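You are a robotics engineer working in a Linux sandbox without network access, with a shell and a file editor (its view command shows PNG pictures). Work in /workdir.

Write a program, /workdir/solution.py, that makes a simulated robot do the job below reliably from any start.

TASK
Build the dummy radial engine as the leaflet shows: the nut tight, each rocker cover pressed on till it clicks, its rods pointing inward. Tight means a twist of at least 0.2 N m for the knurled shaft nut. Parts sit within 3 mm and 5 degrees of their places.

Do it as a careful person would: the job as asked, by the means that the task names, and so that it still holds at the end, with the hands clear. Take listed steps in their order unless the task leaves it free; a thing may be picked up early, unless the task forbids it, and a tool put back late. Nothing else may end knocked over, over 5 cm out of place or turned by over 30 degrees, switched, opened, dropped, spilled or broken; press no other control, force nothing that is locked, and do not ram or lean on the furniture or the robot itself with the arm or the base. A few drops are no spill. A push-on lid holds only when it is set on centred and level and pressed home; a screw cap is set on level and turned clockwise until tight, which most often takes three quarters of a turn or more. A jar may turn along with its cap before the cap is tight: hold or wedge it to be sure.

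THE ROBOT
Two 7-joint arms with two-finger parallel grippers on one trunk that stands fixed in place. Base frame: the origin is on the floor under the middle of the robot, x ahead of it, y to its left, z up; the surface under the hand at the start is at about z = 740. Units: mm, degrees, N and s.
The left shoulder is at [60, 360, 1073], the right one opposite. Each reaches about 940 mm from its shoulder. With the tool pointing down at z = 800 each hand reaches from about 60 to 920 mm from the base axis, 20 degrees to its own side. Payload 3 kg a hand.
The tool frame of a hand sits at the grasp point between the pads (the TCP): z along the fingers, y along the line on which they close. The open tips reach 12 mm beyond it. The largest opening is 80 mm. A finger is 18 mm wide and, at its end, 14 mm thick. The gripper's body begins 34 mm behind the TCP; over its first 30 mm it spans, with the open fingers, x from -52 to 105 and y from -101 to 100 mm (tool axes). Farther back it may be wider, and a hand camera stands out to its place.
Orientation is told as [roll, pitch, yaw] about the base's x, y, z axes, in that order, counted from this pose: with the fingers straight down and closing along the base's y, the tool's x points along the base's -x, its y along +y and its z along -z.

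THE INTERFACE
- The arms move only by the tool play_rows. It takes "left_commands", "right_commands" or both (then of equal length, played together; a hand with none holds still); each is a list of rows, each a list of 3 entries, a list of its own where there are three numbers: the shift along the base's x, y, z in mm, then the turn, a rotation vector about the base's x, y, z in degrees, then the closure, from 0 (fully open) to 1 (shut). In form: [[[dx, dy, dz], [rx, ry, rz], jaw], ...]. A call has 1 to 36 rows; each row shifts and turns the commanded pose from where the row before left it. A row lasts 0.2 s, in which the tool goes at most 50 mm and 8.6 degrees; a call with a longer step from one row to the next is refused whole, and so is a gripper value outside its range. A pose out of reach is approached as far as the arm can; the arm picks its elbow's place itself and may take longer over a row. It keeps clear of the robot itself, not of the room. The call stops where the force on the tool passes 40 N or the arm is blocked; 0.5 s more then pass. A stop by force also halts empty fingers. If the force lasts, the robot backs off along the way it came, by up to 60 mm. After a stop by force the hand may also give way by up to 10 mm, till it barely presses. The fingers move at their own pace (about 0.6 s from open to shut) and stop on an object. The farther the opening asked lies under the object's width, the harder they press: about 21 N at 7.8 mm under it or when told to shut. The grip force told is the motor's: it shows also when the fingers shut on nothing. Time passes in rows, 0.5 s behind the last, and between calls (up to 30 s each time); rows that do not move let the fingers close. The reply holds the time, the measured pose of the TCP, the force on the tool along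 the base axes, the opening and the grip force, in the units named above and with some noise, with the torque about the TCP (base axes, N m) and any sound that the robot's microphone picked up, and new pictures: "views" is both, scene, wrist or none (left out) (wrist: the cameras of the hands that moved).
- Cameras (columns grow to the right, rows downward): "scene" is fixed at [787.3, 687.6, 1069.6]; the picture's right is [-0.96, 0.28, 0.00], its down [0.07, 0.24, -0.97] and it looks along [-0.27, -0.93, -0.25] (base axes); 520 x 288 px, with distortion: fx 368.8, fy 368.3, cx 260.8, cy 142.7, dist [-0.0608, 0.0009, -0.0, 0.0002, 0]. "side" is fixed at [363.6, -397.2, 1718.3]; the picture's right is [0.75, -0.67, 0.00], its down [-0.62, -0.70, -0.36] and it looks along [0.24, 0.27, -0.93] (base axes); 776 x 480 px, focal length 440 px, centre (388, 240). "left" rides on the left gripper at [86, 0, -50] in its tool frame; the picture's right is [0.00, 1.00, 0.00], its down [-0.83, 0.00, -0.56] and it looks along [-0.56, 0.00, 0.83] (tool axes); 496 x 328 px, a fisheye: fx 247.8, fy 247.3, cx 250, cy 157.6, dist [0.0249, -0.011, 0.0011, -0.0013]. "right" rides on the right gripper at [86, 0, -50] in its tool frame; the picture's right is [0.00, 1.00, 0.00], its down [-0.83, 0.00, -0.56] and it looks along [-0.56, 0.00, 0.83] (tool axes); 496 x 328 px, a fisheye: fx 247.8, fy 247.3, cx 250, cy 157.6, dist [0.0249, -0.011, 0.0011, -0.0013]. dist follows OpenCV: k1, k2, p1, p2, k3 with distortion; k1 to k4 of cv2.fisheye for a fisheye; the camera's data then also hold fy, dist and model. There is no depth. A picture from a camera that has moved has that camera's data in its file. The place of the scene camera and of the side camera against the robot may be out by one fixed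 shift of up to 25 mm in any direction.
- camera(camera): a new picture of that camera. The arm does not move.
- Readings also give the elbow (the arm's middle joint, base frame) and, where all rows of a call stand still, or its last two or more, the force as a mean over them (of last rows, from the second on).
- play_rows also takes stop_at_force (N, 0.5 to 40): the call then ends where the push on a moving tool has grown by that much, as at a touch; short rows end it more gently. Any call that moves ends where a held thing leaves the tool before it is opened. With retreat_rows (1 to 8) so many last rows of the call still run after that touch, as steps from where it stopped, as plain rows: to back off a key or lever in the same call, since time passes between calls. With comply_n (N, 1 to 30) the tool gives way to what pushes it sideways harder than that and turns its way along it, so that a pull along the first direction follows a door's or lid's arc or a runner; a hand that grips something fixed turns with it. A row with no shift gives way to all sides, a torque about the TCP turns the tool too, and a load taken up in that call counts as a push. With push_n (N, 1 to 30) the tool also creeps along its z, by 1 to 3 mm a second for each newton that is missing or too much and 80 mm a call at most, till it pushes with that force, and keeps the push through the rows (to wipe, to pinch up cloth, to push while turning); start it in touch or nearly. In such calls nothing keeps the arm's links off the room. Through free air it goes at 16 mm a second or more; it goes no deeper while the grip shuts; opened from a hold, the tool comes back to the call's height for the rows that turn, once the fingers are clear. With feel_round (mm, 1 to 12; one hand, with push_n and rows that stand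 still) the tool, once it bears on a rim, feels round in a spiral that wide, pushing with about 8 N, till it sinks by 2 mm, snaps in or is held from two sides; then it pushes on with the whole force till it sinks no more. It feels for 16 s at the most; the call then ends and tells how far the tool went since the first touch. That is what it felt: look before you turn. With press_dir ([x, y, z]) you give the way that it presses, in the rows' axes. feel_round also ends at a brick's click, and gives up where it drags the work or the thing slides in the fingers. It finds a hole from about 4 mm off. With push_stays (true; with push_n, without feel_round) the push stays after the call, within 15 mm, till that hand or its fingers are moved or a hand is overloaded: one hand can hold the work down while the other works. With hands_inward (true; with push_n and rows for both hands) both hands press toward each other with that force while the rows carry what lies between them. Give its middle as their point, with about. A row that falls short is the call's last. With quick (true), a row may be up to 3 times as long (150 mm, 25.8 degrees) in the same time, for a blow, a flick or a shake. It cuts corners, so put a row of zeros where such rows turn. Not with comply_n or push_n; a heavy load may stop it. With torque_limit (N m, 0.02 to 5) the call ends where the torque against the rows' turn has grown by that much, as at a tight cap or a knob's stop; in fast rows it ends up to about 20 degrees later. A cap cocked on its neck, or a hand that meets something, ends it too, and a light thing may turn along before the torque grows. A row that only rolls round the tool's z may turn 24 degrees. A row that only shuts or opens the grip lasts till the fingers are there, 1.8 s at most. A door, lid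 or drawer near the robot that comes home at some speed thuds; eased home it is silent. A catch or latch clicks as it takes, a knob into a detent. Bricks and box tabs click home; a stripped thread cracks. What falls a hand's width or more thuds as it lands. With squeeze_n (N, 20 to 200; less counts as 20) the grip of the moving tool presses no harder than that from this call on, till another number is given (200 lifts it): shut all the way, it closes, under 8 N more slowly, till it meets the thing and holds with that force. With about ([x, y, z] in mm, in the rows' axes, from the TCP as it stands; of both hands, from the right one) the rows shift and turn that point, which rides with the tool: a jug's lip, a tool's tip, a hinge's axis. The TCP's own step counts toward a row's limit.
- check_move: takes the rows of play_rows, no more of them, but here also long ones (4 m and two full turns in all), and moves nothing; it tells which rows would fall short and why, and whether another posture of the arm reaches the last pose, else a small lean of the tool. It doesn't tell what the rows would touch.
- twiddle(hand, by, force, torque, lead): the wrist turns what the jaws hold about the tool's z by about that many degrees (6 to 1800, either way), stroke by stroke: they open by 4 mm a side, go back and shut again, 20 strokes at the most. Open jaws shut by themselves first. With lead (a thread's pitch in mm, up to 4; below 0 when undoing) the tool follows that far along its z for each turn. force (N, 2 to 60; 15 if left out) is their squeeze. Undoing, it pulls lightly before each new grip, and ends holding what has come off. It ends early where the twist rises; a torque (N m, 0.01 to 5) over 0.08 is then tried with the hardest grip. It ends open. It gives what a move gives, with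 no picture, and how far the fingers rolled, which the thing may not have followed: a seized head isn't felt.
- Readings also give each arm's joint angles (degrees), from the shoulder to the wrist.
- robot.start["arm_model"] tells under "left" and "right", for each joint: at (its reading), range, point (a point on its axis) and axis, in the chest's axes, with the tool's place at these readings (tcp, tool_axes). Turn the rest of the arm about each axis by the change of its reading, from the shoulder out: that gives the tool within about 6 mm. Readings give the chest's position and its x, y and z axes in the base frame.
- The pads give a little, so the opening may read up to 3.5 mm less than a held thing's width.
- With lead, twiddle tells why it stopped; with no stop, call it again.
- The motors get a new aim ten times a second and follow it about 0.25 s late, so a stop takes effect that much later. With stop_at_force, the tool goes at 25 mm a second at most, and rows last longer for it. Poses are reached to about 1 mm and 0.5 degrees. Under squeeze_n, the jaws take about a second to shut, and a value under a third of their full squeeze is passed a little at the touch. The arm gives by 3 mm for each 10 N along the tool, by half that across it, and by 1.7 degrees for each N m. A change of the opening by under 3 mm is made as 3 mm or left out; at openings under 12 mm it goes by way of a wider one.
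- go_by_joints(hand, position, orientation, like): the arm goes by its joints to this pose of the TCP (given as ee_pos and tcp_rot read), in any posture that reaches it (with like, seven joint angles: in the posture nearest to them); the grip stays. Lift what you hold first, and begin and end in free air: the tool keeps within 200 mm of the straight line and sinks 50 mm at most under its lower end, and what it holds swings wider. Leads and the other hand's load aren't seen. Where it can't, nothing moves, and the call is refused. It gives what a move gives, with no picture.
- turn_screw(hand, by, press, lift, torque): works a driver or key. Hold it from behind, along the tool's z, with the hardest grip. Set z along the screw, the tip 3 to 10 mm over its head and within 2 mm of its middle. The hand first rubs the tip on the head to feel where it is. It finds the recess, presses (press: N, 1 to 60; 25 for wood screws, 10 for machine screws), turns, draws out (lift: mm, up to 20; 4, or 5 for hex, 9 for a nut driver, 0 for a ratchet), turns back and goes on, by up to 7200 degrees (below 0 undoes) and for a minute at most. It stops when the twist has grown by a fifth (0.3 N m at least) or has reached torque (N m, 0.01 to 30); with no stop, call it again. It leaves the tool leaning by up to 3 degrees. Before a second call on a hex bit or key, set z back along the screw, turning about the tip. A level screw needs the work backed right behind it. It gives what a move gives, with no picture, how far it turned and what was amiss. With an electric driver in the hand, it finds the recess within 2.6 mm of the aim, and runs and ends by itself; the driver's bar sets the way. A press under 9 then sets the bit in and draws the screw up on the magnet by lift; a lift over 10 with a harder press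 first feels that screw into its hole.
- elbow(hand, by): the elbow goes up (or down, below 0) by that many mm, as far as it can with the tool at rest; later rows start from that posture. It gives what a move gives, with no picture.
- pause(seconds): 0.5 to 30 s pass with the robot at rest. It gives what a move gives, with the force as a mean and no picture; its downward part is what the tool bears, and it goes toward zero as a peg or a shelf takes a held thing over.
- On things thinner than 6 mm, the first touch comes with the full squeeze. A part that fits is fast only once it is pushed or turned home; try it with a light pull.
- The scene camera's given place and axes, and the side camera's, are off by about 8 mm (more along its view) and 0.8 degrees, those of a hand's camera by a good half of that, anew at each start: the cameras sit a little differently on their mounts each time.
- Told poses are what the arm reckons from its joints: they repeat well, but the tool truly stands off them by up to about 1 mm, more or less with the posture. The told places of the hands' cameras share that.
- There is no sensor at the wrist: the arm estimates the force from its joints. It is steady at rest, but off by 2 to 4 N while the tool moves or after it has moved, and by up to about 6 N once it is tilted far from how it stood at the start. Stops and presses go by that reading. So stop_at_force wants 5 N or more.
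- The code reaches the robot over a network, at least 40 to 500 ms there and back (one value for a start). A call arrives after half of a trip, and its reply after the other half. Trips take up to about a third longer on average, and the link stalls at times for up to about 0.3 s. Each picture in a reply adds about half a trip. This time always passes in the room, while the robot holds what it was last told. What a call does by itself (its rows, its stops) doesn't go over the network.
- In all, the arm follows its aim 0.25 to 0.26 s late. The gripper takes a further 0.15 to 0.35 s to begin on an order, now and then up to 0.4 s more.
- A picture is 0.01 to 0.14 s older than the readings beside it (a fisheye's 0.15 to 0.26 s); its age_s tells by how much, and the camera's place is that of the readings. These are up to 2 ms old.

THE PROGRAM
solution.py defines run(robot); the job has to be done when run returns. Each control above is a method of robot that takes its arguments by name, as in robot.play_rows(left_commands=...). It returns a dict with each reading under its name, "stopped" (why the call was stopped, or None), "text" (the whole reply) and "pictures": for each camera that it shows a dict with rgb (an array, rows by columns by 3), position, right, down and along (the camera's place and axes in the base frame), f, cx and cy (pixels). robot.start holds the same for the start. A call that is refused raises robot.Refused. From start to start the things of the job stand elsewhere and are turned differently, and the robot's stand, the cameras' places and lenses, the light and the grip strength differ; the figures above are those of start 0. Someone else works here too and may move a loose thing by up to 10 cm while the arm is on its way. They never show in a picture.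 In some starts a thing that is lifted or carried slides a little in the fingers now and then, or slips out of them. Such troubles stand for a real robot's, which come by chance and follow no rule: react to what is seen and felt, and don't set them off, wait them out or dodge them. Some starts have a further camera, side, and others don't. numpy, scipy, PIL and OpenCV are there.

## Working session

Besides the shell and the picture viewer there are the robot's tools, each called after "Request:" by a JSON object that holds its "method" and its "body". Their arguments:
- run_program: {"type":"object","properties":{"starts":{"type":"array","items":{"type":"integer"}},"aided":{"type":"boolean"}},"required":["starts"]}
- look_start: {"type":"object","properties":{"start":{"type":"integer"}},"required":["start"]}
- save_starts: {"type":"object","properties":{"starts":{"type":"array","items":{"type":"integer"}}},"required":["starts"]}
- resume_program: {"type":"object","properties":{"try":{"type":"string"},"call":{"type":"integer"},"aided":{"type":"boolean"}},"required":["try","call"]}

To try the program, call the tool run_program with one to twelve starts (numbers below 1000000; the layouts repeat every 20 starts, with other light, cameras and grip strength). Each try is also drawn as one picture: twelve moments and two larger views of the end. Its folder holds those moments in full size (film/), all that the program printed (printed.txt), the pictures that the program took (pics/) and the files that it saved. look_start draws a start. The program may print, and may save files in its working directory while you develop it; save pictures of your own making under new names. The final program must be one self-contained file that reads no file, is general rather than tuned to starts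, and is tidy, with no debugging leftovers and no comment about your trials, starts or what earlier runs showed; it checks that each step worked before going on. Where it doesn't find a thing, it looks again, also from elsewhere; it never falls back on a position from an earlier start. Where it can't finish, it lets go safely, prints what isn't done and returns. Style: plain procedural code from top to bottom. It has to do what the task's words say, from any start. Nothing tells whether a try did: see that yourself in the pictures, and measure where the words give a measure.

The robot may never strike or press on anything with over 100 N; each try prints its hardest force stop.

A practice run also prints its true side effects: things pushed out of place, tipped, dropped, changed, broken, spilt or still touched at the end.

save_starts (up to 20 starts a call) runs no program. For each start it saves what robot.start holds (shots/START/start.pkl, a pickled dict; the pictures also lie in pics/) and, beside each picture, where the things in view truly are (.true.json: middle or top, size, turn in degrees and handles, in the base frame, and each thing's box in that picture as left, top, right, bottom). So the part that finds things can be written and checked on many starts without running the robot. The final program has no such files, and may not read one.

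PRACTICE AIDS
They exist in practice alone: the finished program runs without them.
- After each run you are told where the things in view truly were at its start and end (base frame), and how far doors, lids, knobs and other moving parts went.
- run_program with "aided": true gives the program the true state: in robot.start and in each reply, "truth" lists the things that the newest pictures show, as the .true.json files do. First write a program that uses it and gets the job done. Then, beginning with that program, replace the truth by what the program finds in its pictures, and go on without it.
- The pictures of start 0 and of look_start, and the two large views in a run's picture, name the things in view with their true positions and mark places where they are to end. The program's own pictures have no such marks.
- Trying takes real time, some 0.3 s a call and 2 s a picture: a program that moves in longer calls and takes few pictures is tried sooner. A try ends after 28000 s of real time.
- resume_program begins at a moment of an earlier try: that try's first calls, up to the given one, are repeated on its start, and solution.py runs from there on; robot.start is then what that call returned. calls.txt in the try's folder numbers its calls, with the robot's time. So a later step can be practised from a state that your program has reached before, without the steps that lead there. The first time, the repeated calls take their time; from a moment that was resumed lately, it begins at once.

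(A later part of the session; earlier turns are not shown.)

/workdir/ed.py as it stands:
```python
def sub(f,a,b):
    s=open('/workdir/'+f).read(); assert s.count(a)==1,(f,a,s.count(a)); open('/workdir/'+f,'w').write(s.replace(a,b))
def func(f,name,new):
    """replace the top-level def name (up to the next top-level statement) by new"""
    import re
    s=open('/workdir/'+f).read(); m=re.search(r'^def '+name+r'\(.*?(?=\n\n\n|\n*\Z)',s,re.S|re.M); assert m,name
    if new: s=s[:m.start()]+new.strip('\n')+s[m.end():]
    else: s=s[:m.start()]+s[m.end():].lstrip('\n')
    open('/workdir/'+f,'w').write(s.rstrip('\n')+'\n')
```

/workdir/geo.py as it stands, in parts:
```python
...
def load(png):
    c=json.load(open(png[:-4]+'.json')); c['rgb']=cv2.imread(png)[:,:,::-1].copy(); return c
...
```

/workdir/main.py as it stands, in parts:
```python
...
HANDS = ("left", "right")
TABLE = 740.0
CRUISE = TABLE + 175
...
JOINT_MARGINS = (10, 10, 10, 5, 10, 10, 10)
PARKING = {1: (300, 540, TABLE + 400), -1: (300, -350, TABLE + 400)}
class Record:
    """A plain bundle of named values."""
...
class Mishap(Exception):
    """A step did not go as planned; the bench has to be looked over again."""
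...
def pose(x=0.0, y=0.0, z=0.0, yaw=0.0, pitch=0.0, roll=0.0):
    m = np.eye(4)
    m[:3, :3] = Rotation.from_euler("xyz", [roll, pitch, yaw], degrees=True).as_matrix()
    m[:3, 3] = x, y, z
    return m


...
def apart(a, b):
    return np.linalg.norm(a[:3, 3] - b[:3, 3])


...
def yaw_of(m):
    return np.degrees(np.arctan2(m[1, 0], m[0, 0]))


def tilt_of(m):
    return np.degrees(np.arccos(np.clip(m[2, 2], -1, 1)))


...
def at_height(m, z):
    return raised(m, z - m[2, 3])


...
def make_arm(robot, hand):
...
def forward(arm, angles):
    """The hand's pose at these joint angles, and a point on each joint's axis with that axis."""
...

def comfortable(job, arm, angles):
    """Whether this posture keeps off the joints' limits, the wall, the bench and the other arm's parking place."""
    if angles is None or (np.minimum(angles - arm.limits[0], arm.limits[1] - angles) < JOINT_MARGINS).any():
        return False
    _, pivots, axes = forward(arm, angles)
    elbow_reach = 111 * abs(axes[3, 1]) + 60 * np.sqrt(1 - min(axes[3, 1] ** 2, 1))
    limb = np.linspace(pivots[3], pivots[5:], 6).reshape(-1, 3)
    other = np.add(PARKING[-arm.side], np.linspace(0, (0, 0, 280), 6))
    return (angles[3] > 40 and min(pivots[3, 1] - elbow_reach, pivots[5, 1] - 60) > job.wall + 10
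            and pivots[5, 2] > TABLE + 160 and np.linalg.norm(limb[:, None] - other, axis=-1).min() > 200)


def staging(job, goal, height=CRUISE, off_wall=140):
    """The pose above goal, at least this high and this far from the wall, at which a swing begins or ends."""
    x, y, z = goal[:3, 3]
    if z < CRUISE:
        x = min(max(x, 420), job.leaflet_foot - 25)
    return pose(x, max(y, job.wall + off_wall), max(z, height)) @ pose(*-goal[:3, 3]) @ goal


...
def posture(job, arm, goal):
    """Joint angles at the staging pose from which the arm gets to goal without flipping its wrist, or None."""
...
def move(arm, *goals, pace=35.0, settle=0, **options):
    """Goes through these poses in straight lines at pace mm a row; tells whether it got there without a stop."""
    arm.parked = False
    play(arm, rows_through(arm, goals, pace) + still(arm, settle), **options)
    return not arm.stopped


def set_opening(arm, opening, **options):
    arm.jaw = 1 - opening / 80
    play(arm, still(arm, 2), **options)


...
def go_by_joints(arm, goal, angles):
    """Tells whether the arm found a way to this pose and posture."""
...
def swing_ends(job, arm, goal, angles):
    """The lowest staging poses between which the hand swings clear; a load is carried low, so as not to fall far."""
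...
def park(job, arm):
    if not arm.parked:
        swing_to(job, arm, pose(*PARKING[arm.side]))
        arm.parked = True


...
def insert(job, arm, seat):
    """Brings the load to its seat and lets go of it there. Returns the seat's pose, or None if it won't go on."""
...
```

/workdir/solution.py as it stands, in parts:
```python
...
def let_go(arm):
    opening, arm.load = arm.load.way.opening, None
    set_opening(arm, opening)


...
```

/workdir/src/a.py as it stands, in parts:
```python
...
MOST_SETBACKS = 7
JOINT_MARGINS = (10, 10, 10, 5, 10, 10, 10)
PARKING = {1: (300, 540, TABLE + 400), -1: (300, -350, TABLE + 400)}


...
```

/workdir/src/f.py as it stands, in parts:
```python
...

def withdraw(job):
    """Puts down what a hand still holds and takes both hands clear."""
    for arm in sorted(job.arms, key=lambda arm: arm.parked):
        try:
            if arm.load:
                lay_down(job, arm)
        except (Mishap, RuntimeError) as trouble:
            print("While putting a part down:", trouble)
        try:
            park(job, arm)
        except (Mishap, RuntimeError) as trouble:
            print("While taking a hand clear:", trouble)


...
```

```bash
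cd /workdir; export OMP_NUM_THREADS=1 OPENBLAS_NUM_THREADS=1; cat > /tmp/e3.py <<'EOF'
import sys; sys.path.insert(0,'/workdir')
from ed import *
B='src/b.py'
func(B,'detours','''
def go_round_about(job, arm, stage, angles):
    """Tries to get to stage by way of two high upright poses, and then in small steps of the joints."""
    for end, like in ((arm.aim, arm.angles), (stage, angles)):
        go_by_joints(arm, pose(*end[:2, 3], max(end[2, 3], CRUISE) + 50, yaw_of(end)), like)
    for steps in range(8, 0, -1):
        if go_by_joints(arm, stage, angles):
            return True
        like = arm.angles + (angles - arm.angles) / steps
        go_by_joints(arm, staging(job, forward(arm, like)[0], CRUISE, 200), like)
    return False
''')
func(B,'swing_to','''
def swing_to(job, arm, goal):
    """Takes the hand up and by its joints to a staging pose of goal."""
    angles = posture(job, arm, goal)
    if angles is None:
        raise Mishap(f"the {arm.hand} arm does not reach a place")
    start, stage = swing_ends(job, arm, goal, angles)
    if apart(arm.aim, start) > 1 and not move(arm, at_height(arm.aim, start[2, 3]), start):
        raise Mishap(f"the {arm.hand} arm was stopped on its way up")
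    if not (go_by_joints(arm, stage, angles) or go_round_about(job, arm, stage, angles)):
        if apart(goal, pose(*PARKING[arm.side])) > 1:
            arm.barred.append(staging(job, goal))
        raise Mishap(f"the {arm.hand} arm found no way")
''')
EOF
python3 /tmp/e3.py; python3 -c "import off"
cat > /tmp/x.txt <<'EOF'


def run(robot):
    arms = {h: make_arm(robot, h) for h in HANDS}
    arm = arms["right"]
    job = Record(wall=-540, leaflet_foot=680)
    plain = go_by_joints
    plain(arms["left"], pose(*PARKING[1]), np.array([-37.6, -48.3, 0.6, 150.1, 0.4, 78.1, -37.2]))
    def say(t):
        print(t, np.round(arm.tool[:3, 3]).tolist(), "tilt %.0f" % tilt_of(arm.tool), np.round(arm.angles).astype(int).tolist(), arm.opening, arm.stopped)
    def told(arm, goal, like):
        try:
            ok = plain(arm, goal, like)
        except Mishap:
            print("STOPPED", last[-2]); ok = False
        say("  go %s" % ok)
        return ok
    last, reader = [], take_readings
    globals()["take_readings"] = lambda arm, reply: (last.append(reply["text"][-300:]), reader(arm, reply))
    globals()["go_by_joints"] = told
    def stuck(first):
        if not go_by_joints(arm, pose(420, -219.7, 915, 169, 12), np.array([1.7, -14.6, 22.4, 164.6, -3.9, 19.2, -141.6])):
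            return False
        if first: arm.jaw = 1 - 44 / 80
        move(arm, pose(323.5, -219.6, 831, 169, 12), settle=3)
        move(arm, pose(323.1, -219.4, 800.6, 170.1, 12))
        move(arm, pose(323.1, -219.4, 755.6 + 2 * (not first), 170.1, 12), pace=4, stop_at_force=10)
        set_opening(arm, 0)
        move(arm, pose(323.1, -219.4, 875, 170.1, 12), pose(420, -219.1, 875, 170.1, 12))
        say("up")
        return True
    for k, goal in enumerate((pose(433.35, 11.27, 875, -82.8, 12), pose(*PARKING[-1]))):
        stuck(k == 0)
        print(go_round_about(job, arm, goal, posture(job, arm, goal)))
EOF
cat main.py /tmp/x.txt > solution.py
```

```text
(no output)
```

Request:
{"method": "run_program", "body": {"starts": [155], "aided": true}}

```text
start 155: the program ran to its end; ended at 72 s after 40 calls; force stops 0; side effects: re cover0 is still touched; picture: runs/036_start155/film.png
truly, at the start (base frame, mm): engine backplate middle [444.0, -75.0, 787.0], turned -88.0 degrees; finned cylinder middle [320.0, 77.0, 755.0], turned 0.0 degrees; finned cylinder middle [473.0, 66.0, 755.0], turned 5.0 degrees; finned cylinder middle [360.0, 132.0, 755.0], turned 3.0 degrees; finned cylinder middle [455.0, 133.0, 755.0], turned 14.0 degrees; finned cylinder middle [360.0, 187.0, 755.0], turned -8.0 degrees; finned cylinder middle [459.0, 210.0, 755.0], turned -18.0 degrees; finned cylinder middle [357.0, 252.0, 755.0], turned 17.0 degrees; crankcase front middle [603.0, 149.0, 754.0], turned 120.0 degrees; ignition ring middle [621.0, -384.0, 744.0], turned 173.0 degrees; gear housing middle [460.0, 290.0, 752.0], turned -77.0 degrees; rocker cover middle [307.0, -216.0, 746.0], turned -10.0 degrees; rocker cover middle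 [559.0, -252.0, 746.0], turned 30.0 degrees; rocker cover middle [344.0, -270.0, 746.0], turned 7.0 degrees; rocker cover middle [435.0, -235.0, 746.0], turned 27.0 degrees; rocker cover middle [314.0, -333.0, 746.0], turned -40.0 degrees
truly, at the end (base frame, mm): engine backplate middle [444.0, -75.0, 787.0], turned -88.0 degrees; finned cylinder middle [320.0, 77.0, 755.0], turned 0.0 degrees; finned cylinder middle [473.0, 66.0, 755.0], turned 5.0 degrees; finned cylinder middle [360.0, 132.0, 755.0], turned 3.0 degrees; finned cylinder middle [455.0, 133.0, 755.0], turned 14.0 degrees; finned cylinder middle [360.0, 187.0, 755.0], turned -8.0 degrees; finned cylinder middle [459.0, 210.0, 755.0], turned -18.0 degrees; finned cylinder middle [357.0, 252.0, 755.0], turned 17.0 degrees; crankcase front middle [603.0, 149.0, 754.0], turned 120.0 degrees; ignition ring middle [621.0, -384.0, 744.0], turned 173.0 degrees; gear housing middle [460.0, 290.0, 752.0], turned -77.0 degrees; rocker cover middle [319.0, -350.0, 1130.0], turned -180.0 degrees; rocker cover middle [559.0, -252.0, 746.0], turned 30.0 degrees; rocker cover middle [344.0, -270.0, 746.0], turned 7.0 degrees; rocker cover middle [435.0, -235.0, 746.0], turned 27.0 degrees; rocker cover middle [314.0, -333.0, 746.0], turned -40.0 degrees
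3.0] tilt 37 [84, 19, -60, 135, -82, -10, 40] 29.6 None
  go False [516.0, -41.0, 933.0] tilt 37 [84, 19, -60, 135, -82, -10, 40] 29.6 None
  go True [536.0, -25.0, 943.0] tilt 37 [81, 17, -52, 135, -61, -1, 54] 29.6 None
  go True [434.0, 11.0, 875.0] tilt 12 [66, 14, -21, 135, 33, 28, 100] 29.6 None
True
  go True [420.0, -220.0, 915.0] tilt 12 [4, -14, 20, 165, -6, 19, -140] 29.6 None
up [420.0, -219.0, 874.0] tilt 12 [82, 25, -69, 137, -139, -28, -8] 29.2 None
  go False [420.0, -219.0, 874.0] tilt 12 [82, 25, -69, 137, -139, -28, -8] 29.2 None
  go False [420.0, -219.0, 874.0] tilt 12 [82, 25, -69, 137, -139, -28, -8] 29.2 None
  go False [420.0, -219.0, 874.0] tilt 12 [82, 25, -69, 137, -139, -28, -8] 29.2 None
  go True [475.0, -185.0, 916.0] tilt 26 [86, 16, -73, 137, -128, -19, 2] 29.2 None
  go False [475.0, -185.0, 916.0] tilt 26 [86, 16, -73, 137, -128, -19, 2] 29.2 None
  go True [529.0, -182.0, 948.0] tilt 36 [70, 4, -60, 140, -107, -3, -1] 29.2 None
  go False [529.0, -182.0, 948.0] tilt 36 [70, 4, -60, 140, -107, -3, -1] 29.2 None
  go True [565.0, -222.0, 1000.0] tilt 41 [57, -6, -47, 143, -90, 11, 0] 29.2 None
STOPPED 61 N
chest position: [-0.2, 0.3, 1073.0]
chest axes: [[1.0, 0.0, 0.0001], [0.0, 1.0, -0.0001], [-0.0001, 0.0001, 1.0]]
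hardest press of base, trunk or arm so far: 31 N
stops so far: 1
stopped (right hand): the arm was blocked (forearm on something outside); the commanded pose is now the measured one
  go False [511.0, -354.0, 1098.0] tilt 22 [34, -26, -25, 141, -37, 58, -10] 29.2 None
STOPPED earm leant on something, up to 22 N
chest position: [-0.1, 0.5, 1073.0]
chest axes: [[1.0, -0.0001, 0.0], [0.0001, 1.0, -0.0003], [0.0, 0.0003, 1.0]]
hardest press of base, trunk or arm so far: 31 N
stops so far: 2
stopped (right hand): the arm was blocked; the commanded pose is now the measured one
  go False [496.0, -348.0, 1104.0] tilt 21 [33, -28, -23, 142, -35, 60, -8] 29.2 None
STOPPED ht forearm leant on something, up to 51 N
chest position: [-0.1, -0.2, 1073.0]
chest axes: [[1.0, 0.0, 0.0], [0.0, 1.0, 0.0003], [0.0, -0.0003, 1.0]]
hardest press of base, trunk or arm so far: 51 N
stops so far: 3
stopped (right hand): the arm was blocked; the commanded pose is now the measured one
  go False [487.0, -349.0, 1104.0] tilt 20 [30, -29, -20, 143, -32, 61, -9] 29.2 None
  go True [439.0, -340.0, 1121.0] tilt 14 [25, -36, -14, 146, -24, 68, -3] 29.2 None
  go True [300.0, -350.0, 1140.0] tilt 0 [2, -61, 0, 156, 0, 85, 2] 29.2 None
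True
```

```bash
cd /workdir; export OMP_NUM_THREADS=1 OPENBLAS_NUM_THREADS=1; cat > /tmp/e3.py <<'EOF'
import sys; sys.path.insert(0,'/workdir')
from ed import *
B='src/b.py'
func(B,'go_round_about','''
def go_round_about(job, arm, stage, angles):
    """Tries to get to stage by way of high, upright poses; a flipped wrist is turned back in small steps."""
    first, last = (pose(*end[:2, 3], max(end[2, 3], CRUISE) + 50, yaw_of(end)) for end in (arm.aim, stage))
    go_by_joints(arm, first, arm.angles)
    for steps in range(8, 0, -1):
        if go_by_joints(arm, forward(arm, EASY_POSTURE)[0], EASY_POSTURE):
            break
        like = arm.angles + (EASY_POSTURE - arm.angles) / steps
        go_by_joints(arm, staging(job, forward(arm, like)[0], CRUISE, 200), like)
    go_by_joints(arm, last, angles)
    return go_by_joints(arm, stage, angles)
''')
sub('src/a.py','''JOINT_MARGINS = (10, 10, 10, 5, 10, 10, 10)
''','''JOINT_MARGINS = (10, 10, 10, 5, 10, 10, 10)
EASY_POSTURE = np.array([20.0, 0, 0, 135, 0, 45, 20])
''')
EOF
python3 /tmp/e3.py; cat > /tmp/k.py <<'EOF'
import sys,re; sys.path.insert(0,'/workdir')
from off import *
S=pickle.load(open('/workdir/slim.pkl','rb'))
def egap(arm,q,wall):
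    _,p,ax=forward(arm,q); return min(p[3,1]-111*abs(ax[3,1])-60*np.sqrt(1-min(ax[3,1]**2,1)),p[5,1]-60)-wall
res=[]
for run,L in S.items():
    if run<'025': continue
    m=re.findall(r'ROOM \[.*?\] (\S+)',open(f'/workdir/runs/{run}/log.txt').read())
    if not m: continue
    wall=float(m[-1]); arm=make_arm(Record(start=L[0][2]),'right')
    if run=='031_start155': print([forward(make_arm(Record(start=L[0][2]),h),EASY_POSTURE)[0].round(2) for h in HANDS], 'contact gap',egap(arm,np.array([34,-26,-25,141,-37,58,-10.]),wall))
    for n in range(1,len(L)):
        name,kw,r=L[n]
        if kw.get('hand')=='right' or 'right_commands' in kw:
            a,b=np.array(L[n-1][2]['right_joint angles']),np.array(r['right_joint angles'])
            g=min(egap(arm,q,wall) for q in np.linspace(a,b,8 if name[0]=='g' else 2)[1:])
            res.append((g,run,n,name[0],a.round().astype(int).tolist(),b.round().astype(int).tolist(),wall))
res.sort(); seen=set()
for r in res[:400]:
    if (r[1],r[3]) not in seen: print('%.0f'%r[0],*r[1:])
    seen.add((r[1],r[3]))
    if len(seen)>22: break
EOF
python3 /tmp/k.py
```

```text
[array([[  1.  ,  -0.  ,  -0.  , 530.1 ],
       [  0.  ,   1.  ,   0.  , 189.09],
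       [  0.  ,  -0.  ,   1.  , 968.76],
       [  0.  ,   0.  ,   0.  ,   1.  ]]), array([[   1.  ,    0.  ,   -0.  ,  530.15],
       [  -0.  ,    1.  ,   -0.  , -188.65],
       [   0.  ,    0.  ,    1.  ,  968.78],
       [   0.  ,    0.  ,    0.  ,    1.  ]])] contact gap -9.584173583639881
-7 031_start154 737 p [33, -26, -58, 166, -48, 24, -158] [33, -26, -58, 166, -48, 24, -158] -592.0
-6 031_start155 176 g [68, -3, -3, 137, 0, 46, -115] [2, -61, 0, 156, 0, 85, 2] -542.0
-6 031_start154 738 g [33, -26, -58, 166, -48, 24, -158] [2, -62, 0, 156, 0, 85, 2] -592.0
-3 027_start137 181 g [77, 20, -48, 125, 23, 43, 108] [21, -37, -12, 147, 9, 73, 31] -542.0
-2 027_start137 182 p [21, -37, -12, 147, 9, 73, 31] [21, -37, -12, 147, 9, 73, 31] -542.0
2 031_start158 486 g [50, -3, -16, 149, -2, 34, 107] [2, -61, 0, 156, 0, 85, 2] -542.0
11 028_start144 926 g [40, -6, -12, 153, -3, 33, 64] [2, -61, 0, 156, 0, 85, 2] -542.0
12 026_start125 521 p [29, 26, -48, 163, -57, -13, 112] [29, 26, -48, 163, -57, -13, 112] -534.0
14 026_start125 517 g [28, 9, -6, 133, 2, 38, 32] [18, -18, -25, 164, -32, 32, 91] -534.0
15 031_start153 155 g [42, -1, -8, 146, 0, 35, 4] [2, -61, 0, 156, 0, 85, 2] -542.0
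16 027_start124 417 g [42, -7, -14, 153, -5, 33, 67] [2, -62, 0, 156, 0, 85, 2] -550.0
18 030_start145 455 p [-12, 5, -3, 169, 1, 7, 58] [-14, 17, 0, 166, 4, -3, 56] -542.0
18 025_start122 79 g [47, 22, 2, 113, -1, 45, -146] [2, -61, 0, 156, 0, 85, 2] -534.0
20 027_start138 207 g [41, 3, -6, 141, 1, 36, 35] [2, -61, 0, 156, 0, 85, 2] -542.0
20 031_start157 514 p [-10, 9, -3, 161, 3, 10, 94] [-12, 19, -1, 158, 5, 2, 92] -542.0
20 027_start133 155 g [40, -1, -6, 146, 0, 35, 3] [2, -62, 0, 156, 0, 85, 2] -544.0
22 028_start139 575 g [40, 3, -11, 141, 1, 36, -4] [2, -61, 0, 156, 0, 85, 2] -544.0
22 030_start141 497 g [39, 6, -9, 137, 2, 37, 98] [2, -62, 0, 156, 0, 85, 2] -542.0
23 031_start157 522 g [51, 22, -1, 113, 1, 45, 50] [2, -61, 0, 156, 0, 85, 2] -542.0
25 030_start145 199 g [2, -61, 0, 156, 0, 85, 2] [16, -14, -22, 160, -27, 35, 107] -542.0
26 028_start135 449 g [35, -4, -1, 150, 0, 34, 4] [2, -61, 0, 156, 0, 85, 2] -544.0
26 027_start138 198 p [-9, 27, -1, 141, 2, 12, 93] [-9, 27, -1, 141, 2, 12, 93] -542.0
26 031_start158 199 p [-9, 27, -1, 141, 2, 12, 93] [-9, 27, -1, 141, 2, 12, 93] -542.0
```

```bash
cd /workdir; export OMP_NUM_THREADS=1 OPENBLAS_NUM_THREADS=1; cat > /tmp/e3.py <<'EOF'
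import sys; sys.path.insert(0,'/workdir')
from ed import *
B='src/b.py'
func(B,'comfortable','''
def off_the_wall(job, pivots, axes):
    """Whether the elbow and the wrist keep clear of the wall."""
    across = min(abs(axes[3, 1]), 1)
    return min(pivots[3, 1] - 111 * across - 60 * np.sqrt(1 - across ** 2), pivots[5, 1] - 60) > job.wall + 10


def comfortable(job, arm, angles):
    """Whether this posture keeps off the joints' limits, the wall, the bench and the other arm's parking place."""
    if angles is None or (np.minimum(angles - arm.limits[0], arm.limits[1] - angles) < JOINT_MARGINS).any():
        return False
    _, pivots, axes = forward(arm, angles)
    limb = np.linspace(pivots[3], pivots[5:], 6).reshape(-1, 3)
    other = np.add(PARKING[-arm.side], np.linspace(0, (0, 0, 280), 6))
    return (angles[3] > 40 and off_the_wall(job, pivots, axes) and pivots[5, 2] > TABLE + 160
            and np.linalg.norm(limb[:, None] - other, axis=-1).min() > 200)
''')
sub(B,'''    if not (go_by_joints(arm, stage, angles) or go_round_about(job, arm, stage, angles)):
''','''    clear = all(off_the_wall(job, *forward(arm, like)[1:]) for like in np.linspace(arm.angles, angles, 10)[1:-1])
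    if not ((clear and go_by_joints(arm, stage, angles)) or go_round_about(job, arm, stage, angles)):
''')
EOF
python3 /tmp/e3.py; python3 -c "import off"; sed -i 's/^    def say(t):/    def say(t):/' /tmp/x.txt
python3 - <<'EOF'
s=open('/tmp/x.txt').read()
s=s.replace('''        print(go_round_about(job, arm, goal, posture(job, arm, goal)))
''','''        print(go_round_about(job, arm, goal, posture(job, arm, goal)))
    job.__dict__.update(leaflet=np.zeros((0, 3)), clutter=np.zeros((0, 3)), loose=[], plate=None)
    q = np.array([68., -3, -3, 137, 0, 46, -115])
    go_by_joints(arm, forward(arm, q)[0], q)
    park(job, arm)
''').replace('''        say("  go %s" % ok)''','''        ok and say("  go %s" % ok)''')
open('/tmp/x.txt','w').write(s)
EOF
cat main.py /tmp/x.txt > solution.py
```

```text
(no output)
```

Request:
{"method": "run_program", "body": {"starts": [155], "aided": true}}

```text
start 155: the program ran to its end; ended at 85 s after 42 calls; force stops 0; side effects: re cover0 is still touched; picture: runs/037_start155/film.png
truly, at the start (base frame, mm): engine backplate middle [444.0, -75.0, 787.0], turned -88.0 degrees; finned cylinder middle [320.0, 77.0, 755.0], turned 0.0 degrees; finned cylinder middle [473.0, 66.0, 755.0], turned 5.0 degrees; finned cylinder middle [360.0, 132.0, 755.0], turned 3.0 degrees; finned cylinder middle [455.0, 133.0, 755.0], turned 14.0 degrees; finned cylinder middle [360.0, 187.0, 755.0], turned -8.0 degrees; finned cylinder middle [459.0, 210.0, 755.0], turned -18.0 degrees; finned cylinder middle [357.0, 252.0, 755.0], turned 17.0 degrees; crankcase front middle [603.0, 149.0, 754.0], turned 120.0 degrees; ignition ring middle [621.0, -384.0, 744.0], turned 173.0 degrees; gear housing middle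 [460.0, 290.0, 752.0], turned -77.0 degrees; rocker cover middle [307.0, -216.0, 746.0], turned -10.0 degrees; rocker cover middle [559.0, -252.0, 746.0], turned 30.0 degrees; rocker cover middle [344.0, -270.0, 746.0], turned 7.0 degrees; rocker cover middle [435.0, -235.0, 746.0], turned 27.0 degrees; rocker cover middle [314.0, -333.0, 746.0], turned -40.0 degrees
truly, at the end (base frame, mm): engine backplate middle [444.0, -75.0, 787.0], turned -88.0 degrees; finned cylinder middle [320.0, 77.0, 755.0], turned 0.0 degrees; finned cylinder middle [473.0, 66.0, 755.0], turned 5.0 degrees; finned cylinder middle [360.0, 132.0, 755.0], turned 3.0 degrees; finned cylinder middle [455.0, 133.0, 755.0], turned 14.0 degrees; finned cylinder middle [360.0, 187.0, 755.0], turned -8.0 degrees; finned cylinder middle [459.0, 210.0, 755.0], turned -18.0 degrees; finned cylinder middle [357.0, 252.0, 755.0], turned 17.0 degrees; crankcase front middle [603.0, 149.0, 754.0], turned 120.0 degrees; ignition ring middle [621.0, -384.0, 744.0], turned 173.0 degrees; gear housing middle [460.0, 290.0, 752.0], turned -77.0 degrees; rocker cover middle [318.0, -350.0, 1135.0], turned 180.0 degrees; rocker cover middle [559.0, -252.0, 746.0], turned 30.0 degrees; rocker cover middle [344.0, -270.0, 746.0], turned 7.0 degrees; rocker cover middle [435.0, -235.0, 746.0], turned 27.0 degrees; rocker cover middle [314.0, -333.0, 746.0], turned -40.0 degrees
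  go True [420.0, -220.0, 915.0] tilt 12 [4, -14, 19, 165, -6, 19, -140] 80.0 None
up [420.0, -220.0, 874.0] tilt 12 [82, 25, -69, 136, -139, -28, -8] 29.6 None
  go True [464.0, -174.0, 915.0] tilt 21 [89, 24, -75, 133, -131, -27, 6] 29.6 None
  go True [511.0, -140.0, 915.0] tilt 30 [80, 21, -66, 133, -114, -17, 10] 29.6 None
  go True [557.0, -128.0, 926.0] tilt 36 [67, 16, -51, 133, -94, -5, 11] 29.6 None
  go True [591.0, -141.0, 944.0] tilt 38 [55, 12, -38, 133, -77, 5, 14] 29.6 None
  go True [531.0, -189.0, 969.0] tilt 0 [26, 0, -6, 135, 0, 45, 20] 29.6 None
  go True [433.0, 12.0, 965.0] tilt 0 [108, 10, -64, 130, 12, 46, 119] 29.6 None
  go True [433.0, 11.0, 875.0] tilt 12 [66, 14, -21, 135, 33, 27, 100] 29.6 None
True
  go True [420.0, -220.0, 915.0] tilt 12 [4, -14, 19, 165, -6, 19, -140] 29.6 None
up [420.0, -219.0, 874.0] tilt 12 [81, 25, -67, 136, -141, -28, -6] 29.6 None
  go True [464.0, -172.0, 915.0] tilt 21 [88, 22, -74, 133, -132, -26, 8] 29.6 None
  go True [510.0, -136.0, 916.0] tilt 31 [78, 19, -62, 133, -114, -16, 10] 29.6 None
  go True [554.0, -126.0, 927.0] tilt 36 [65, 15, -48, 134, -95, -4, 11] 29.6 None
  go True [588.0, -139.0, 945.0] tilt 38 [54, 11, -37, 134, -77, 6, 14] 29.6 None
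  go True [530.0, -189.0, 969.0] tilt 0 [23, 0, -3, 135, 0, 45, 20] 29.6 None
  go True [300.0, -350.0, 1190.0] tilt 0 [2, -59, 0, 148, 0, 91, 2] 29.6 None
  go True [300.0, -350.0, 1140.0] tilt 0 [2, -61, 0, 156, 0, 85, 2] 29.6 None
True
  go True [266.0, 82.0, 978.0] tilt 0 [60, -3, 5, 137, 0, 46, -115] 29.6 None
  go True [265.0, 83.0, 1029.0] tilt 0 [60, -7, 5, 134, 1, 54, -116] 29.6 None
  go True [530.0, -189.0, 969.0] tilt 0 [30, 0, -10, 135, 0, 45, 20] 29.6 None
  go True [300.0, -350.0, 1190.0] tilt 0 [2, -60, 0, 148, 0, 91, 2] 29.6 None
  go True [300.0, -350.0, 1139.0] tilt 0 [2, -62, 0, 156, 0, 85, 2] 29.6 None
```

```bash
cd /workdir; export OMP_NUM_THREADS=1 OPENBLAS_NUM_THREADS=1; cat > /tmp/e3.py <<'EOF'
import sys; sys.path.insert(0,'/workdir')
from ed import *
func('src/f.py','withdraw','''
def set_down_here(job, arm):
    """Lowers the load straight down till it bears on something, and lets go of it."""
    above = arm.aim
    move(arm, at_height(above, TABLE + 14), pace=4.9 if above[2, 3] < CRUISE else 12, stop_at_force=8)
    let_go(arm)
    move(arm, above)


def withdraw(job):
    """Puts down what a hand still holds and takes both hands clear."""
    for arm in sorted(job.arms, key=lambda arm: arm.parked):
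        for step in (lay_down, set_down_here, park):
            try:
                if arm.load or step is park:
                    step(job, arm)
            except (Mishap, RuntimeError, arm.robot.Refused) as trouble:
                print(f"While taking the {arm.hand} hand clear:", trouble)
'''.replace("pace=4.9 if above[2, 3] < CRUISE else 12","pace=15"))
EOF
python3 /tmp/e3.py; grep -n "pace=4, stop\|pace=3, stop" src/*.py | cut -c1-150; python3 mk.py; python3 -c "import ast;ast.parse(open('solution.py').read())"; cp -r src src_038
```

```text
src/e.py:18:    if not (move(arm, raised(goal, 45)) and move(arm, goal, pace=4, stop_at_force=10)):
src/e.py:39:    move(arm, goal, pace=4, stop_at_force=8)
src/e.py:67:    move(arm, deep, pace=3, stop_at_force=20)
src/e.py:128:        move(arm, plan.start, pace=3, stop_at_force=6)
```

Request:
{"method": "run_program", "body": {"starts": [175,174,167,171,173,176,178,159]}}

```text
start 175: the program ran to its end; ended at 1042 s after 484 calls; force stops 0; side effects: none; picture: runs/038_start175/film.png
truly, at the start (base frame, mm): engine backplate middle [444.0, -75.0, 787.0], turned -88.0 degrees; finned cylinder middle [320.0, 77.0, 755.0], turned 0.0 degrees; finned cylinder middle [473.0, 66.0, 755.0], turned 5.0 degrees; finned cylinder middle [360.0, 132.0, 755.0], turned 3.0 degrees; finned cylinder middle [455.0, 133.0, 755.0], turned 14.0 degrees; finned cylinder middle [360.0, 187.0, 755.0], turned -8.0 degrees; finned cylinder middle [459.0, 210.0, 755.0], turned -18.0 degrees; finned cylinder middle [357.0, 252.0, 755.0], turned 17.0 degrees; crankcase front middle [603.0, 149.0, 754.0], turned 120.0 degrees; ignition ring middle [621.0, -384.0, 744.0], turned 173.0 degrees; gear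 housing middle [460.0, 290.0, 752.0], turned -77.0 degrees; rocker cover middle [307.0, -216.0, 746.0], turned -10.0 degrees; rocker cover middle [559.0, -252.0, 746.0], turned 30.0 degrees; rocker cover middle [344.0, -270.0, 746.0], turned 7.0 degrees; rocker cover middle [435.0, -235.0, 746.0], turned 27.0 degrees; rocker cover middle [314.0, -333.0, 746.0], turned -40.0 degrees
truly, at the end (base frame, mm): engine backplate middle [444.0, -75.0, 787.0], turned -90.0 degrees; finned cylinder middle [483.0, -125.0, 775.0], turned -51.0 degrees; finned cylinder middle [387.0, -102.0, 775.0], turned -155.0 degrees; finned cylinder middle [430.0, -137.0, 775.0], turned -103.0 degrees; finned cylinder middle [507.0, -76.0, 775.0], turned 0.0 degrees; finned cylinder middle [387.0, -48.0, 775.0], turned 154.0 degrees; finned cylinder middle [484.0, -26.0, 775.0], turned 51.0 degrees; finned cylinder middle [430.0, -14.0, 775.0], turned 102.0 degrees; crankcase front middle [444.0, -75.0, 782.0], turned 119.0 degrees; ignition ring middle [444.0, -75.0, 786.0], turned 172.0 degrees; gear housing middle [444.0, -76.0, 808.0], turned -80.0 degrees; rocker cover middle [428.0, -142.0, 790.0], turned -102.0 degrees; rocker cover middle [487.0, -129.0, 790.0], turned -52.0 degrees; rocker cover middle [487.0, -22.0, 790.0], turned 51.0 degrees; rocker cover middle [382.0, -104.0, 790.0], turned -154.0 degrees; rocker cover middle [382.0, -45.0, 790.0], turned 155.0 degrees
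#381 The nut took a twist of 0.38 N m.
#484 The engine is built.

start 174: the program ran to its end; ended at 1152 s after 518 calls; force stops 1, the hardest at 40 N; side effects: none; picture: runs/038_start174/film.png
truly, at the start (base frame, mm): engine backplate middle [440.0, -134.0, 787.0], turned -94.0 degrees; finned cylinder middle [347.0, 14.0, 755.0], turned 20.0 degrees; finned cylinder middle [450.0, 21.0, 755.0], turned -7.0 degrees; finned cylinder middle [337.0, 82.0, 755.0], turned -10.0 degrees; finned cylinder middle [459.0, 82.0, 755.0], turned 2.0 degrees; finned cylinder middle [309.0, 144.0, 755.0], turned 7.0 degrees; finned cylinder middle [438.0, 140.0, 755.0], turned 6.0 degrees; finned cylinder middle [401.0, 206.0, 755.0], turned 30.0 degrees; crankcase front middle [562.0, 94.0, 754.0], turned -62.0 degrees; ignition ring middle [464.0, -495.0, 744.0], turned -112.0 degrees; gear housing middle [571.0, 215.0, 752.0], turned -11.0 degrees; rocker cover middle [314.0, -283.0, 746.0], turned 13.0 degrees; rocker cover middle [525.0, -276.0, 746.0], turned 5.0 degrees; rocker cover middle [372.0, -345.0, 746.0], turned 3.0 degrees; rocker cover middle [445.0, -288.0, 746.0], turned 1.0 degrees; rocker cover middle [347.0, -401.0, 746.0], turned -11.0 degrees
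truly, at the end (base frame, mm): engine backplate middle [439.0, -133.0, 787.0], turned -97.0 degrees; finned cylinder middle [502.0, -141.0, 775.0], turned -8.0 degrees; finned cylinder middle [379.0, -153.0, 775.0], turned -161.0 degrees; finned cylinder middle [433.0, -71.0, 775.0], turned 96.0 degrees; finned cylinder middle [386.0, -99.0, 775.0], turned 147.0 degrees; finned cylinder middle [484.0, -89.0, 775.0], turned 43.0 degrees; finned cylinder middle [471.0, -187.0, 775.0], turned -59.0 degrees; finned cylinder middle [418.0, -193.0, 775.0], turned -109.0 degrees; crankcase front middle [438.0, -133.0, 782.0], turned 33.0 degrees; ignition ring middle [439.0, -132.0, 786.0], turned 104.0 degrees; gear housing middle [439.0, -133.0, 808.0], turned 8.0 degrees; rocker cover middle [416.0, -198.0, 790.0], turned -109.0 degrees; rocker cover middle [507.0, -142.0, 790.0], turned -7.0 degrees; rocker cover middle [488.0, -86.0, 790.0], turned 44.0 degrees; rocker cover middle [381.0, -96.0, 790.0], turned 147.0 degrees; rocker cover middle [474.0, -192.0, 790.0], turned -58.0 degrees
#69 Looking again: the fingers did not close well on a cylinder
#395 The nut took a twist of 0.43 N m.
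#518 The engine is built.

start 167: the program ran to its end; ended at 935 s after 500 calls; force stops 0; side effects: none; picture: runs/038_start167/film.png
truly, at the start (base frame, mm): engine backplate middle [509.0, -134.0, 787.0], turned -91.0 degrees; finned cylinder middle [375.0, 8.0, 755.0], turned 19.0 degrees; finned cylinder middle [494.0, 12.0, 755.0], turned -13.0 degrees; finned cylinder middle [388.0, 74.0, 755.0], turned 0.0 degrees; finned cylinder middle [511.0, 77.0, 755.0], turned 22.0 degrees; finned cylinder middle [500.0, 219.0, 755.0], turned 21.0 degrees; finned cylinder middle [414.0, 134.0, 755.0], turned -20.0 degrees; finned cylinder middle [366.0, 207.0, 755.0], turned 16.0 degrees; crankcase front middle [611.0, 208.0, 754.0], turned -108.0 degrees; ignition ring middle [351.0, -195.0, 744.0], turned 147.0 degrees; gear housing middle [612.0, 59.0, 752.0], turned -161.0 degrees; rocker cover middle [368.0, -284.0, 746.0], turned -27.0 degrees; rocker cover middle [485.0, -285.0, 746.0], turned 10.0 degrees; rocker cover middle [394.0, -342.0, 746.0], turned 3.0 degrees; rocker cover middle [568.0, -321.0, 746.0], turned -3.0 degrees; rocker cover middle [404.0, -402.0, 746.0], turned 5.0 degrees
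truly, at the end (base frame, mm): engine backplate middle [508.0, -134.0, 787.0], turned -96.0 degrees; finned cylinder middle [500.0, -71.0, 775.0], turned 97.0 degrees; finned cylinder middle [449.0, -156.0, 775.0], turned -160.0 degrees; finned cylinder middle [543.0, -187.0, 775.0], turned -57.0 degrees; finned cylinder middle [552.0, -89.0, 775.0], turned 46.0 degrees; finned cylinder middle [488.0, -193.0, 775.0], turned -109.0 degrees; finned cylinder middle [454.0, -101.0, 775.0], turned 149.0 degrees; finned cylinder middle [571.0, -140.0, 775.0], turned -7.0 degrees; crankcase front middle [508.0, -133.0, 782.0], turned -166.0 degrees; ignition ring middle [508.0, -133.0, 786.0], turned 90.0 degrees; gear housing middle [508.0, -133.0, 808.0], turned 139.0 degrees; rocker cover middle [499.0, -66.0, 790.0], turned 97.0 degrees; rocker cover middle [444.0, -157.0, 790.0], turned -160.0 degrees; rocker cover middle [577.0, -141.0, 790.0], turned -6.0 degrees; rocker cover middle [546.0, -192.0, 790.0], turned -57.0 degrees; rocker cover middle [556.0, -85.0, 790.0], turned 45.0 degrees
#379 The nut took a twist of 0.43 N m.
#500 The engine is built.

start 171: the program ran to its end; ended at 1223 s after 550 calls; force stops 0; side effects: none; picture: runs/038_start171/film.png
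truly, at the start (base frame, mm): engine backplate middle [441.0, -136.0, 787.0], turned -94.0 degrees; finned cylinder middle [317.0, 17.0, 755.0], turned 1.0 degrees; finned cylinder middle [484.0, 17.0, 755.0], turned -6.0 degrees; finned cylinder middle [319.0, 75.0, 755.0], turned -4.0 degrees; finned cylinder middle [419.0, 72.0, 755.0], turned -1.0 degrees; finned cylinder middle [315.0, 142.0, 755.0], turned -8.0 degrees; finned cylinder middle [437.0, 177.0, 755.0], turned -22.0 degrees; finned cylinder middle [339.0, 243.0, 755.0], turned 26.0 degrees; crankcase front middle [590.0, 90.0, 754.0], turned 160.0 degrees; ignition ring middle [549.0, -348.0, 744.0], turned 176.0 degrees; gear housing middle [545.0, 229.0, 752.0], turned -23.0 degrees; rocker cover middle [323.0, -287.0, 746.0], turned -9.0 degrees; rocker cover middle [437.0, -286.0, 746.0], turned 3.0 degrees; rocker cover middle [360.0, -340.0, 746.0], turned 7.0 degrees; rocker cover middle [437.0, -346.0, 746.0], turned -2.0 degrees; rocker cover middle [448.0, -469.0, 746.0], turned 20.0 degrees
truly, at the end (base frame, mm): engine backplate middle [440.0, -136.0, 787.0], turned -98.0 degrees; finned cylinder middle [472.0, -189.0, 775.0], turned -60.0 degrees; finned cylinder middle [381.0, -155.0, 775.0], turned -163.0 degrees; finned cylinder middle [388.0, -101.0, 775.0], turned 146.0 degrees; finned cylinder middle [435.0, -73.0, 775.0], turned 94.0 degrees; finned cylinder middle [486.0, -92.0, 775.0], turned 43.0 degrees; finned cylinder middle [503.0, -144.0, 775.0], turned -8.0 degrees; finned cylinder middle [418.0, -195.0, 775.0], turned -111.0 degrees; crankcase front middle [441.0, -135.0, 782.0], turned -157.0 degrees; ignition ring middle [441.0, -135.0, 786.0], turned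 -140.0 degrees; gear housing middle [441.0, -135.0, 808.0], turned 93.0 degrees; rocker cover middle [416.0, -200.0, 790.0], turned -110.0 degrees; rocker cover middle [384.0, -98.0, 790.0], turned 146.0 degrees; rocker cover middle [508.0, -145.0, 790.0], turned -8.0 degrees; rocker cover middle [434.0, -67.0, 790.0], turned 93.0 degrees; rocker cover middle [475.0, -194.0, 790.0], turned -59.0 degrees
#135 Looking again: the cylinder slipped out of the fingers
#433 The nut took a twist of 0.27 N m.
#550 The engine is built.

start 173: the program ran to its end; ended at 3394 s after 1951 calls; force stops 0; side effects: none; picture: runs/038_start173/film.png
truly, at the start (base frame, mm): engine backplate middle [496.0, -79.0, 787.0], turned -86.0 degrees; finned cylinder middle [334.0, -49.0, 755.0], turned 10.0 degrees; finned cylinder middle [429.0, 70.0, 755.0], turned -1.0 degrees; finned cylinder middle [335.0, 52.0, 755.0], turned 8.0 degrees; finned cylinder middle [518.0, 66.0, 755.0], turned -13.0 degrees; finned cylinder middle [434.0, 139.0, 755.0], turned -2.0 degrees; finned cylinder middle [418.0, 198.0, 755.0], turned -4.0 degrees; finned cylinder middle [347.0, 304.0, 755.0], turned 10.0 degrees; crankcase front middle [671.0, 242.0, 754.0], turned -124.0 degrees; ignition ring middle [535.0, -388.0, 744.0], turned -71.0 degrees; gear housing middle [543.0, 150.0, 752.0], turned -41.0 degrees; rocker cover middle [333.0, -150.0, 746.0], turned -16.0 degrees; rocker cover middle [537.0, -271.0, 746.0], turned 15.0 degrees; rocker cover middle [335.0, -216.0, 746.0], turned -17.0 degrees; rocker cover middle [435.0, -226.0, 746.0], turned 2.0 degrees; rocker cover middle [387.0, -283.0, 746.0], turned -19.0 degrees
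truly, at the end (base frame, mm): engine backplate middle [557.0, -130.0, 787.0], turned -86.0 degrees; finned cylinder middle [592.0, -78.0, 775.0], turned 56.0 degrees; finned cylinder middle [498.0, -107.0, 775.0], turned 159.0 degrees; finned cylinder middle [538.0, -70.0, 775.0], turned 107.0 degrees; finned cylinder middle [432.0, 58.0, 755.0], turned 0.0 degrees; finned cylinder middle [599.0, -176.0, 775.0], turned -47.0 degrees; finned cylinder middle [548.0, -192.0, 775.0], turned -98.0 degrees; finned cylinder middle [503.0, -161.0, 775.0], turned -150.0 degrees; crankcase front middle [671.0, 242.0, 754.0], turned -124.0 degrees; ignition ring middle [535.0, -388.0, 744.0], turned -71.0 degrees; gear housing middle [543.0, 150.0, 752.0], turned -41.0 degrees; rocker cover middle [333.0, -150.0, 746.0], turned -16.0 degrees; rocker cover middle [537.0, -271.0, 746.0], turned 15.0 degrees; rocker cover middle [335.0, -216.0, 746.0], turned -17.0 degrees; rocker cover middle [435.0, -226.0, 746.0], turned 2.0 degrees; rocker cover middle [387.0, -283.0, 746.0], turned -19.0 degrees
#30 Looking again: the plate is not where it was
#390 Looking again: a cylinder would not go on
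#696 Looking again: a cylinder would not go on
#1002 Looking again: a cylinder would not go on
#1306 Looking again: a cylinder would not go on
#1334 Looking again: something is in the way of the cylinder
#1643 Looking again: a cylinder would not go on
#1949 Looking again: a cylinder would not go on
#1949 Stopping: too much went wrong
#1951 Not done: 1 x cylinder not mounted; 1 x crankcase front not mounted; 1 x ignition ring not mounted; 1 x gear housing not mounted; 1 x shaft nut not mounted; 7 x rocker cover not mounted; the nut is not tight

start 176: the program ran to its end; ended at 1077 s after 508 calls; force stops 0; side effects: none; picture: runs/038_start176/film.png
truly, at the start (base frame, mm): engine backplate middle [405.0, -179.0, 787.0], turned 90.0 degrees; finned cylinder middle [339.0, -34.0, 755.0], turned -8.0 degrees; finned cylinder middle [453.0, -44.0, 755.0], turned -4.0 degrees; finned cylinder middle [349.0, 26.0, 755.0], turned -11.0 degrees; finned cylinder middle [451.0, 26.0, 755.0], turned 9.0 degrees; finned cylinder middle [349.0, 87.0, 755.0], turned -15.0 degrees; finned cylinder middle [489.0, 143.0, 755.0], turned -18.0 degrees; finned cylinder middle [326.0, 156.0, 755.0], turned -2.0 degrees; crankcase front middle [564.0, 26.0, 754.0], turned 96.0 degrees; ignition ring middle [550.0, -428.0, 744.0], turned -150.0 degrees; gear housing middle [627.0, 174.0, 752.0], turned 32.0 degrees; rocker cover middle [372.0, -339.0, 746.0], turned 9.0 degrees; rocker cover middle [491.0, -324.0, 746.0], turned -19.0 degrees; rocker cover middle [355.0, -389.0, 746.0], turned -2.0 degrees; rocker cover middle [435.0, -402.0, 746.0], turned 2.0 degrees; rocker cover middle [307.0, -454.0, 746.0], turned 15.0 degrees
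truly, at the end (base frame, mm): engine backplate middle [404.0, -178.0, 787.0], turned 84.0 degrees; finned cylinder middle [342.0, -171.0, 775.0], turned 173.0 degrees; finned cylinder middle [359.0, -223.0, 775.0], turned -135.0 degrees; finned cylinder middle [370.0, -125.0, 775.0], turned 122.0 degrees; finned cylinder middle [425.0, -119.0, 775.0], turned 70.0 degrees; finned cylinder middle [457.0, -211.0, 775.0], turned -32.0 degrees; finned cylinder middle [411.0, -241.0, 775.0], turned -84.0 degrees; finned cylinder middle [463.0, -157.0, 775.0], turned 18.0 degrees; crankcase front middle [404.0, -178.0, 782.0], turned 116.0 degrees; ignition ring middle [405.0, -177.0, 786.0], turned -130.0 degrees; gear housing middle [404.0, -178.0, 808.0], turned 51.0 degrees; rocker cover middle [411.0, -246.0, 790.0], turned -83.0 degrees; rocker cover middle [355.0, -227.0, 790.0], turned -135.0 degrees; rocker cover middle [367.0, -121.0, 790.0], turned 121.0 degrees; rocker cover middle [469.0, -156.0, 790.0], turned 19.0 degrees; rocker cover middle [427.0, -114.0, 790.0], turned 71.0 degrees
#179 Looking again: the fingers did not close well on a crankcase front
#406 The nut took a twist of 0.44 N m.
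#508 The engine is built.

start 178: the program ran to its end; ended at 1087 s after 539 calls; force stops 0; side effects: none; picture: runs/038_start178/film.png
truly, at the start (base frame, mm): engine backplate middle [450.0, -81.0, 787.0], turned -90.0 degrees; finned cylinder middle [377.0, 59.0, 755.0], turned 15.0 degrees; finned cylinder middle [500.0, 55.0, 755.0], turned -6.0 degrees; finned cylinder middle [402.0, 127.0, 755.0], turned -5.0 degrees; finned cylinder middle [488.0, 110.0, 755.0], turned 5.0 degrees; finned cylinder middle [494.0, 265.0, 755.0], turned 4.0 degrees; finned cylinder middle [520.0, 207.0, 755.0], turned -3.0 degrees; finned cylinder middle [407.0, 207.0, 755.0], turned 35.0 degrees; crankcase front middle [636.0, 159.0, 754.0], turned 177.0 degrees; ignition ring middle [518.0, -447.0, 744.0], turned 24.0 degrees; gear housing middle [691.0, 245.0, 752.0], turned 129.0 degrees; rocker cover middle [372.0, -229.0, 746.0], turned -41.0 degrees; rocker cover middle [592.0, -224.0, 746.0], turned 15.0 degrees; rocker cover middle [354.0, -298.0, 746.0], turned -4.0 degrees; rocker cover middle [456.0, -254.0, 746.0], turned 6.0 degrees; rocker cover middle [427.0, -340.0, 746.0], turned -5.0 degrees
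truly, at the end (base frame, mm): engine backplate middle [448.0, -81.0, 787.0], turned -94.0 degrees; finned cylinder middle [491.0, -35.0, 775.0], turned 46.0 degrees; finned cylinder middle [390.0, -103.0, 775.0], turned -159.0 degrees; finned cylinder middle [511.0, -85.0, 775.0], turned -5.0 degrees; finned cylinder middle [430.0, -141.0, 775.0], turned -107.0 degrees; finned cylinder middle [484.0, -133.0, 775.0], turned -56.0 degrees; finned cylinder middle [394.0, -49.0, 775.0], turned 150.0 degrees; finned cylinder middle [439.0, -18.0, 775.0], turned 99.0 degrees; crankcase front middle [448.0, -80.0, 782.0], turned 172.0 degrees; ignition ring middle [448.0, -80.0, 786.0], turned 126.0 degrees; gear housing middle [448.0, -80.0, 808.0], turned 124.0 degrees; rocker cover middle [389.0, -46.0, 790.0], turned 150.0 degrees; rocker cover middle [438.0, -13.0, 790.0], turned 98.0 degrees; rocker cover middle [487.0, -138.0, 790.0], turned -56.0 degrees; rocker cover middle [385.0, -105.0, 790.0], turned -158.0 degrees; rocker cover middle [495.0, -31.0, 790.0], turned 47.0 degrees
#65 Looking again: a cylinder is not where it was
#435 The nut took a twist of 0.46 N m.
#539 The engine is built.

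start 159: the program ran to its end; ended at 1045 s after 493 calls; force stops 0; side effects: none; picture: runs/038_start159/film.png
truly, at the start (base frame, mm): engine backplate middle [557.0, -86.0, 787.0], turned -84.0 degrees; finned cylinder middle [372.0, 25.0, 755.0], turned 4.0 degrees; finned cylinder middle [467.0, 69.0, 755.0], turned -19.0 degrees; finned cylinder middle [392.0, 135.0, 755.0], turned -4.0 degrees; finned cylinder middle [513.0, 131.0, 755.0], turned 7.0 degrees; finned cylinder middle [401.0, 197.0, 755.0], turned 8.0 degrees; finned cylinder middle [508.0, 237.0, 755.0], turned 27.0 degrees; finned cylinder middle [477.0, 307.0, 755.0], turned 1.0 degrees; crankcase front middle [635.0, 107.0, 754.0], turned 33.0 degrees; ignition ring middle [374.0, -94.0, 744.0], turned -55.0 degrees; gear housing middle [620.0, 266.0, 752.0], turned -169.0 degrees; rocker cover middle [402.0, -205.0, 746.0], turned -37.0 degrees; rocker cover middle [547.0, -237.0, 746.0], turned 5.0 degrees; rocker cover middle [361.0, -286.0, 746.0], turned 10.0 degrees; rocker cover middle [458.0, -275.0, 746.0], turned -32.0 degrees; rocker cover middle [412.0, -344.0, 746.0], turned 8.0 degrees
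truly, at the end (base frame, mm): engine backplate middle [559.0, -85.0, 787.0], turned -89.0 degrees; finned cylinder middle [597.0, -36.0, 775.0], turned 53.0 degrees; finned cylinder middle [598.0, -135.0, 775.0], turned -49.0 degrees; finned cylinder middle [544.0, -24.0, 775.0], turned 104.0 degrees; finned cylinder middle [622.0, -85.0, 775.0], turned 1.0 degrees; finned cylinder middle [545.0, -147.0, 775.0], turned -102.0 degrees; finned cylinder middle [502.0, -58.0, 775.0], turned 155.0 degrees; finned cylinder middle [502.0, -113.0, 775.0], turned -154.0 degrees; crankcase front middle [558.0, -85.0, 782.0], turned -70.0 degrees; ignition ring middle [558.0, -85.0, 786.0], turned -160.0 degrees; gear housing middle [558.0, -85.0, 808.0], turned 11.0 degrees; rocker cover middle [544.0, -153.0, 790.0], turned -103.0 degrees; rocker cover middle [497.0, -115.0, 790.0], turned -154.0 degrees; rocker cover middle [601.0, -31.0, 790.0], turned 53.0 degrees; rocker cover middle [602.0, -138.0, 790.0], turned -51.0 degrees; rocker cover middle [543.0, -19.0, 790.0], turned 104.0 degrees
#374 The nut took a twist of 0.43 N m.
#493 The engine is built.
```

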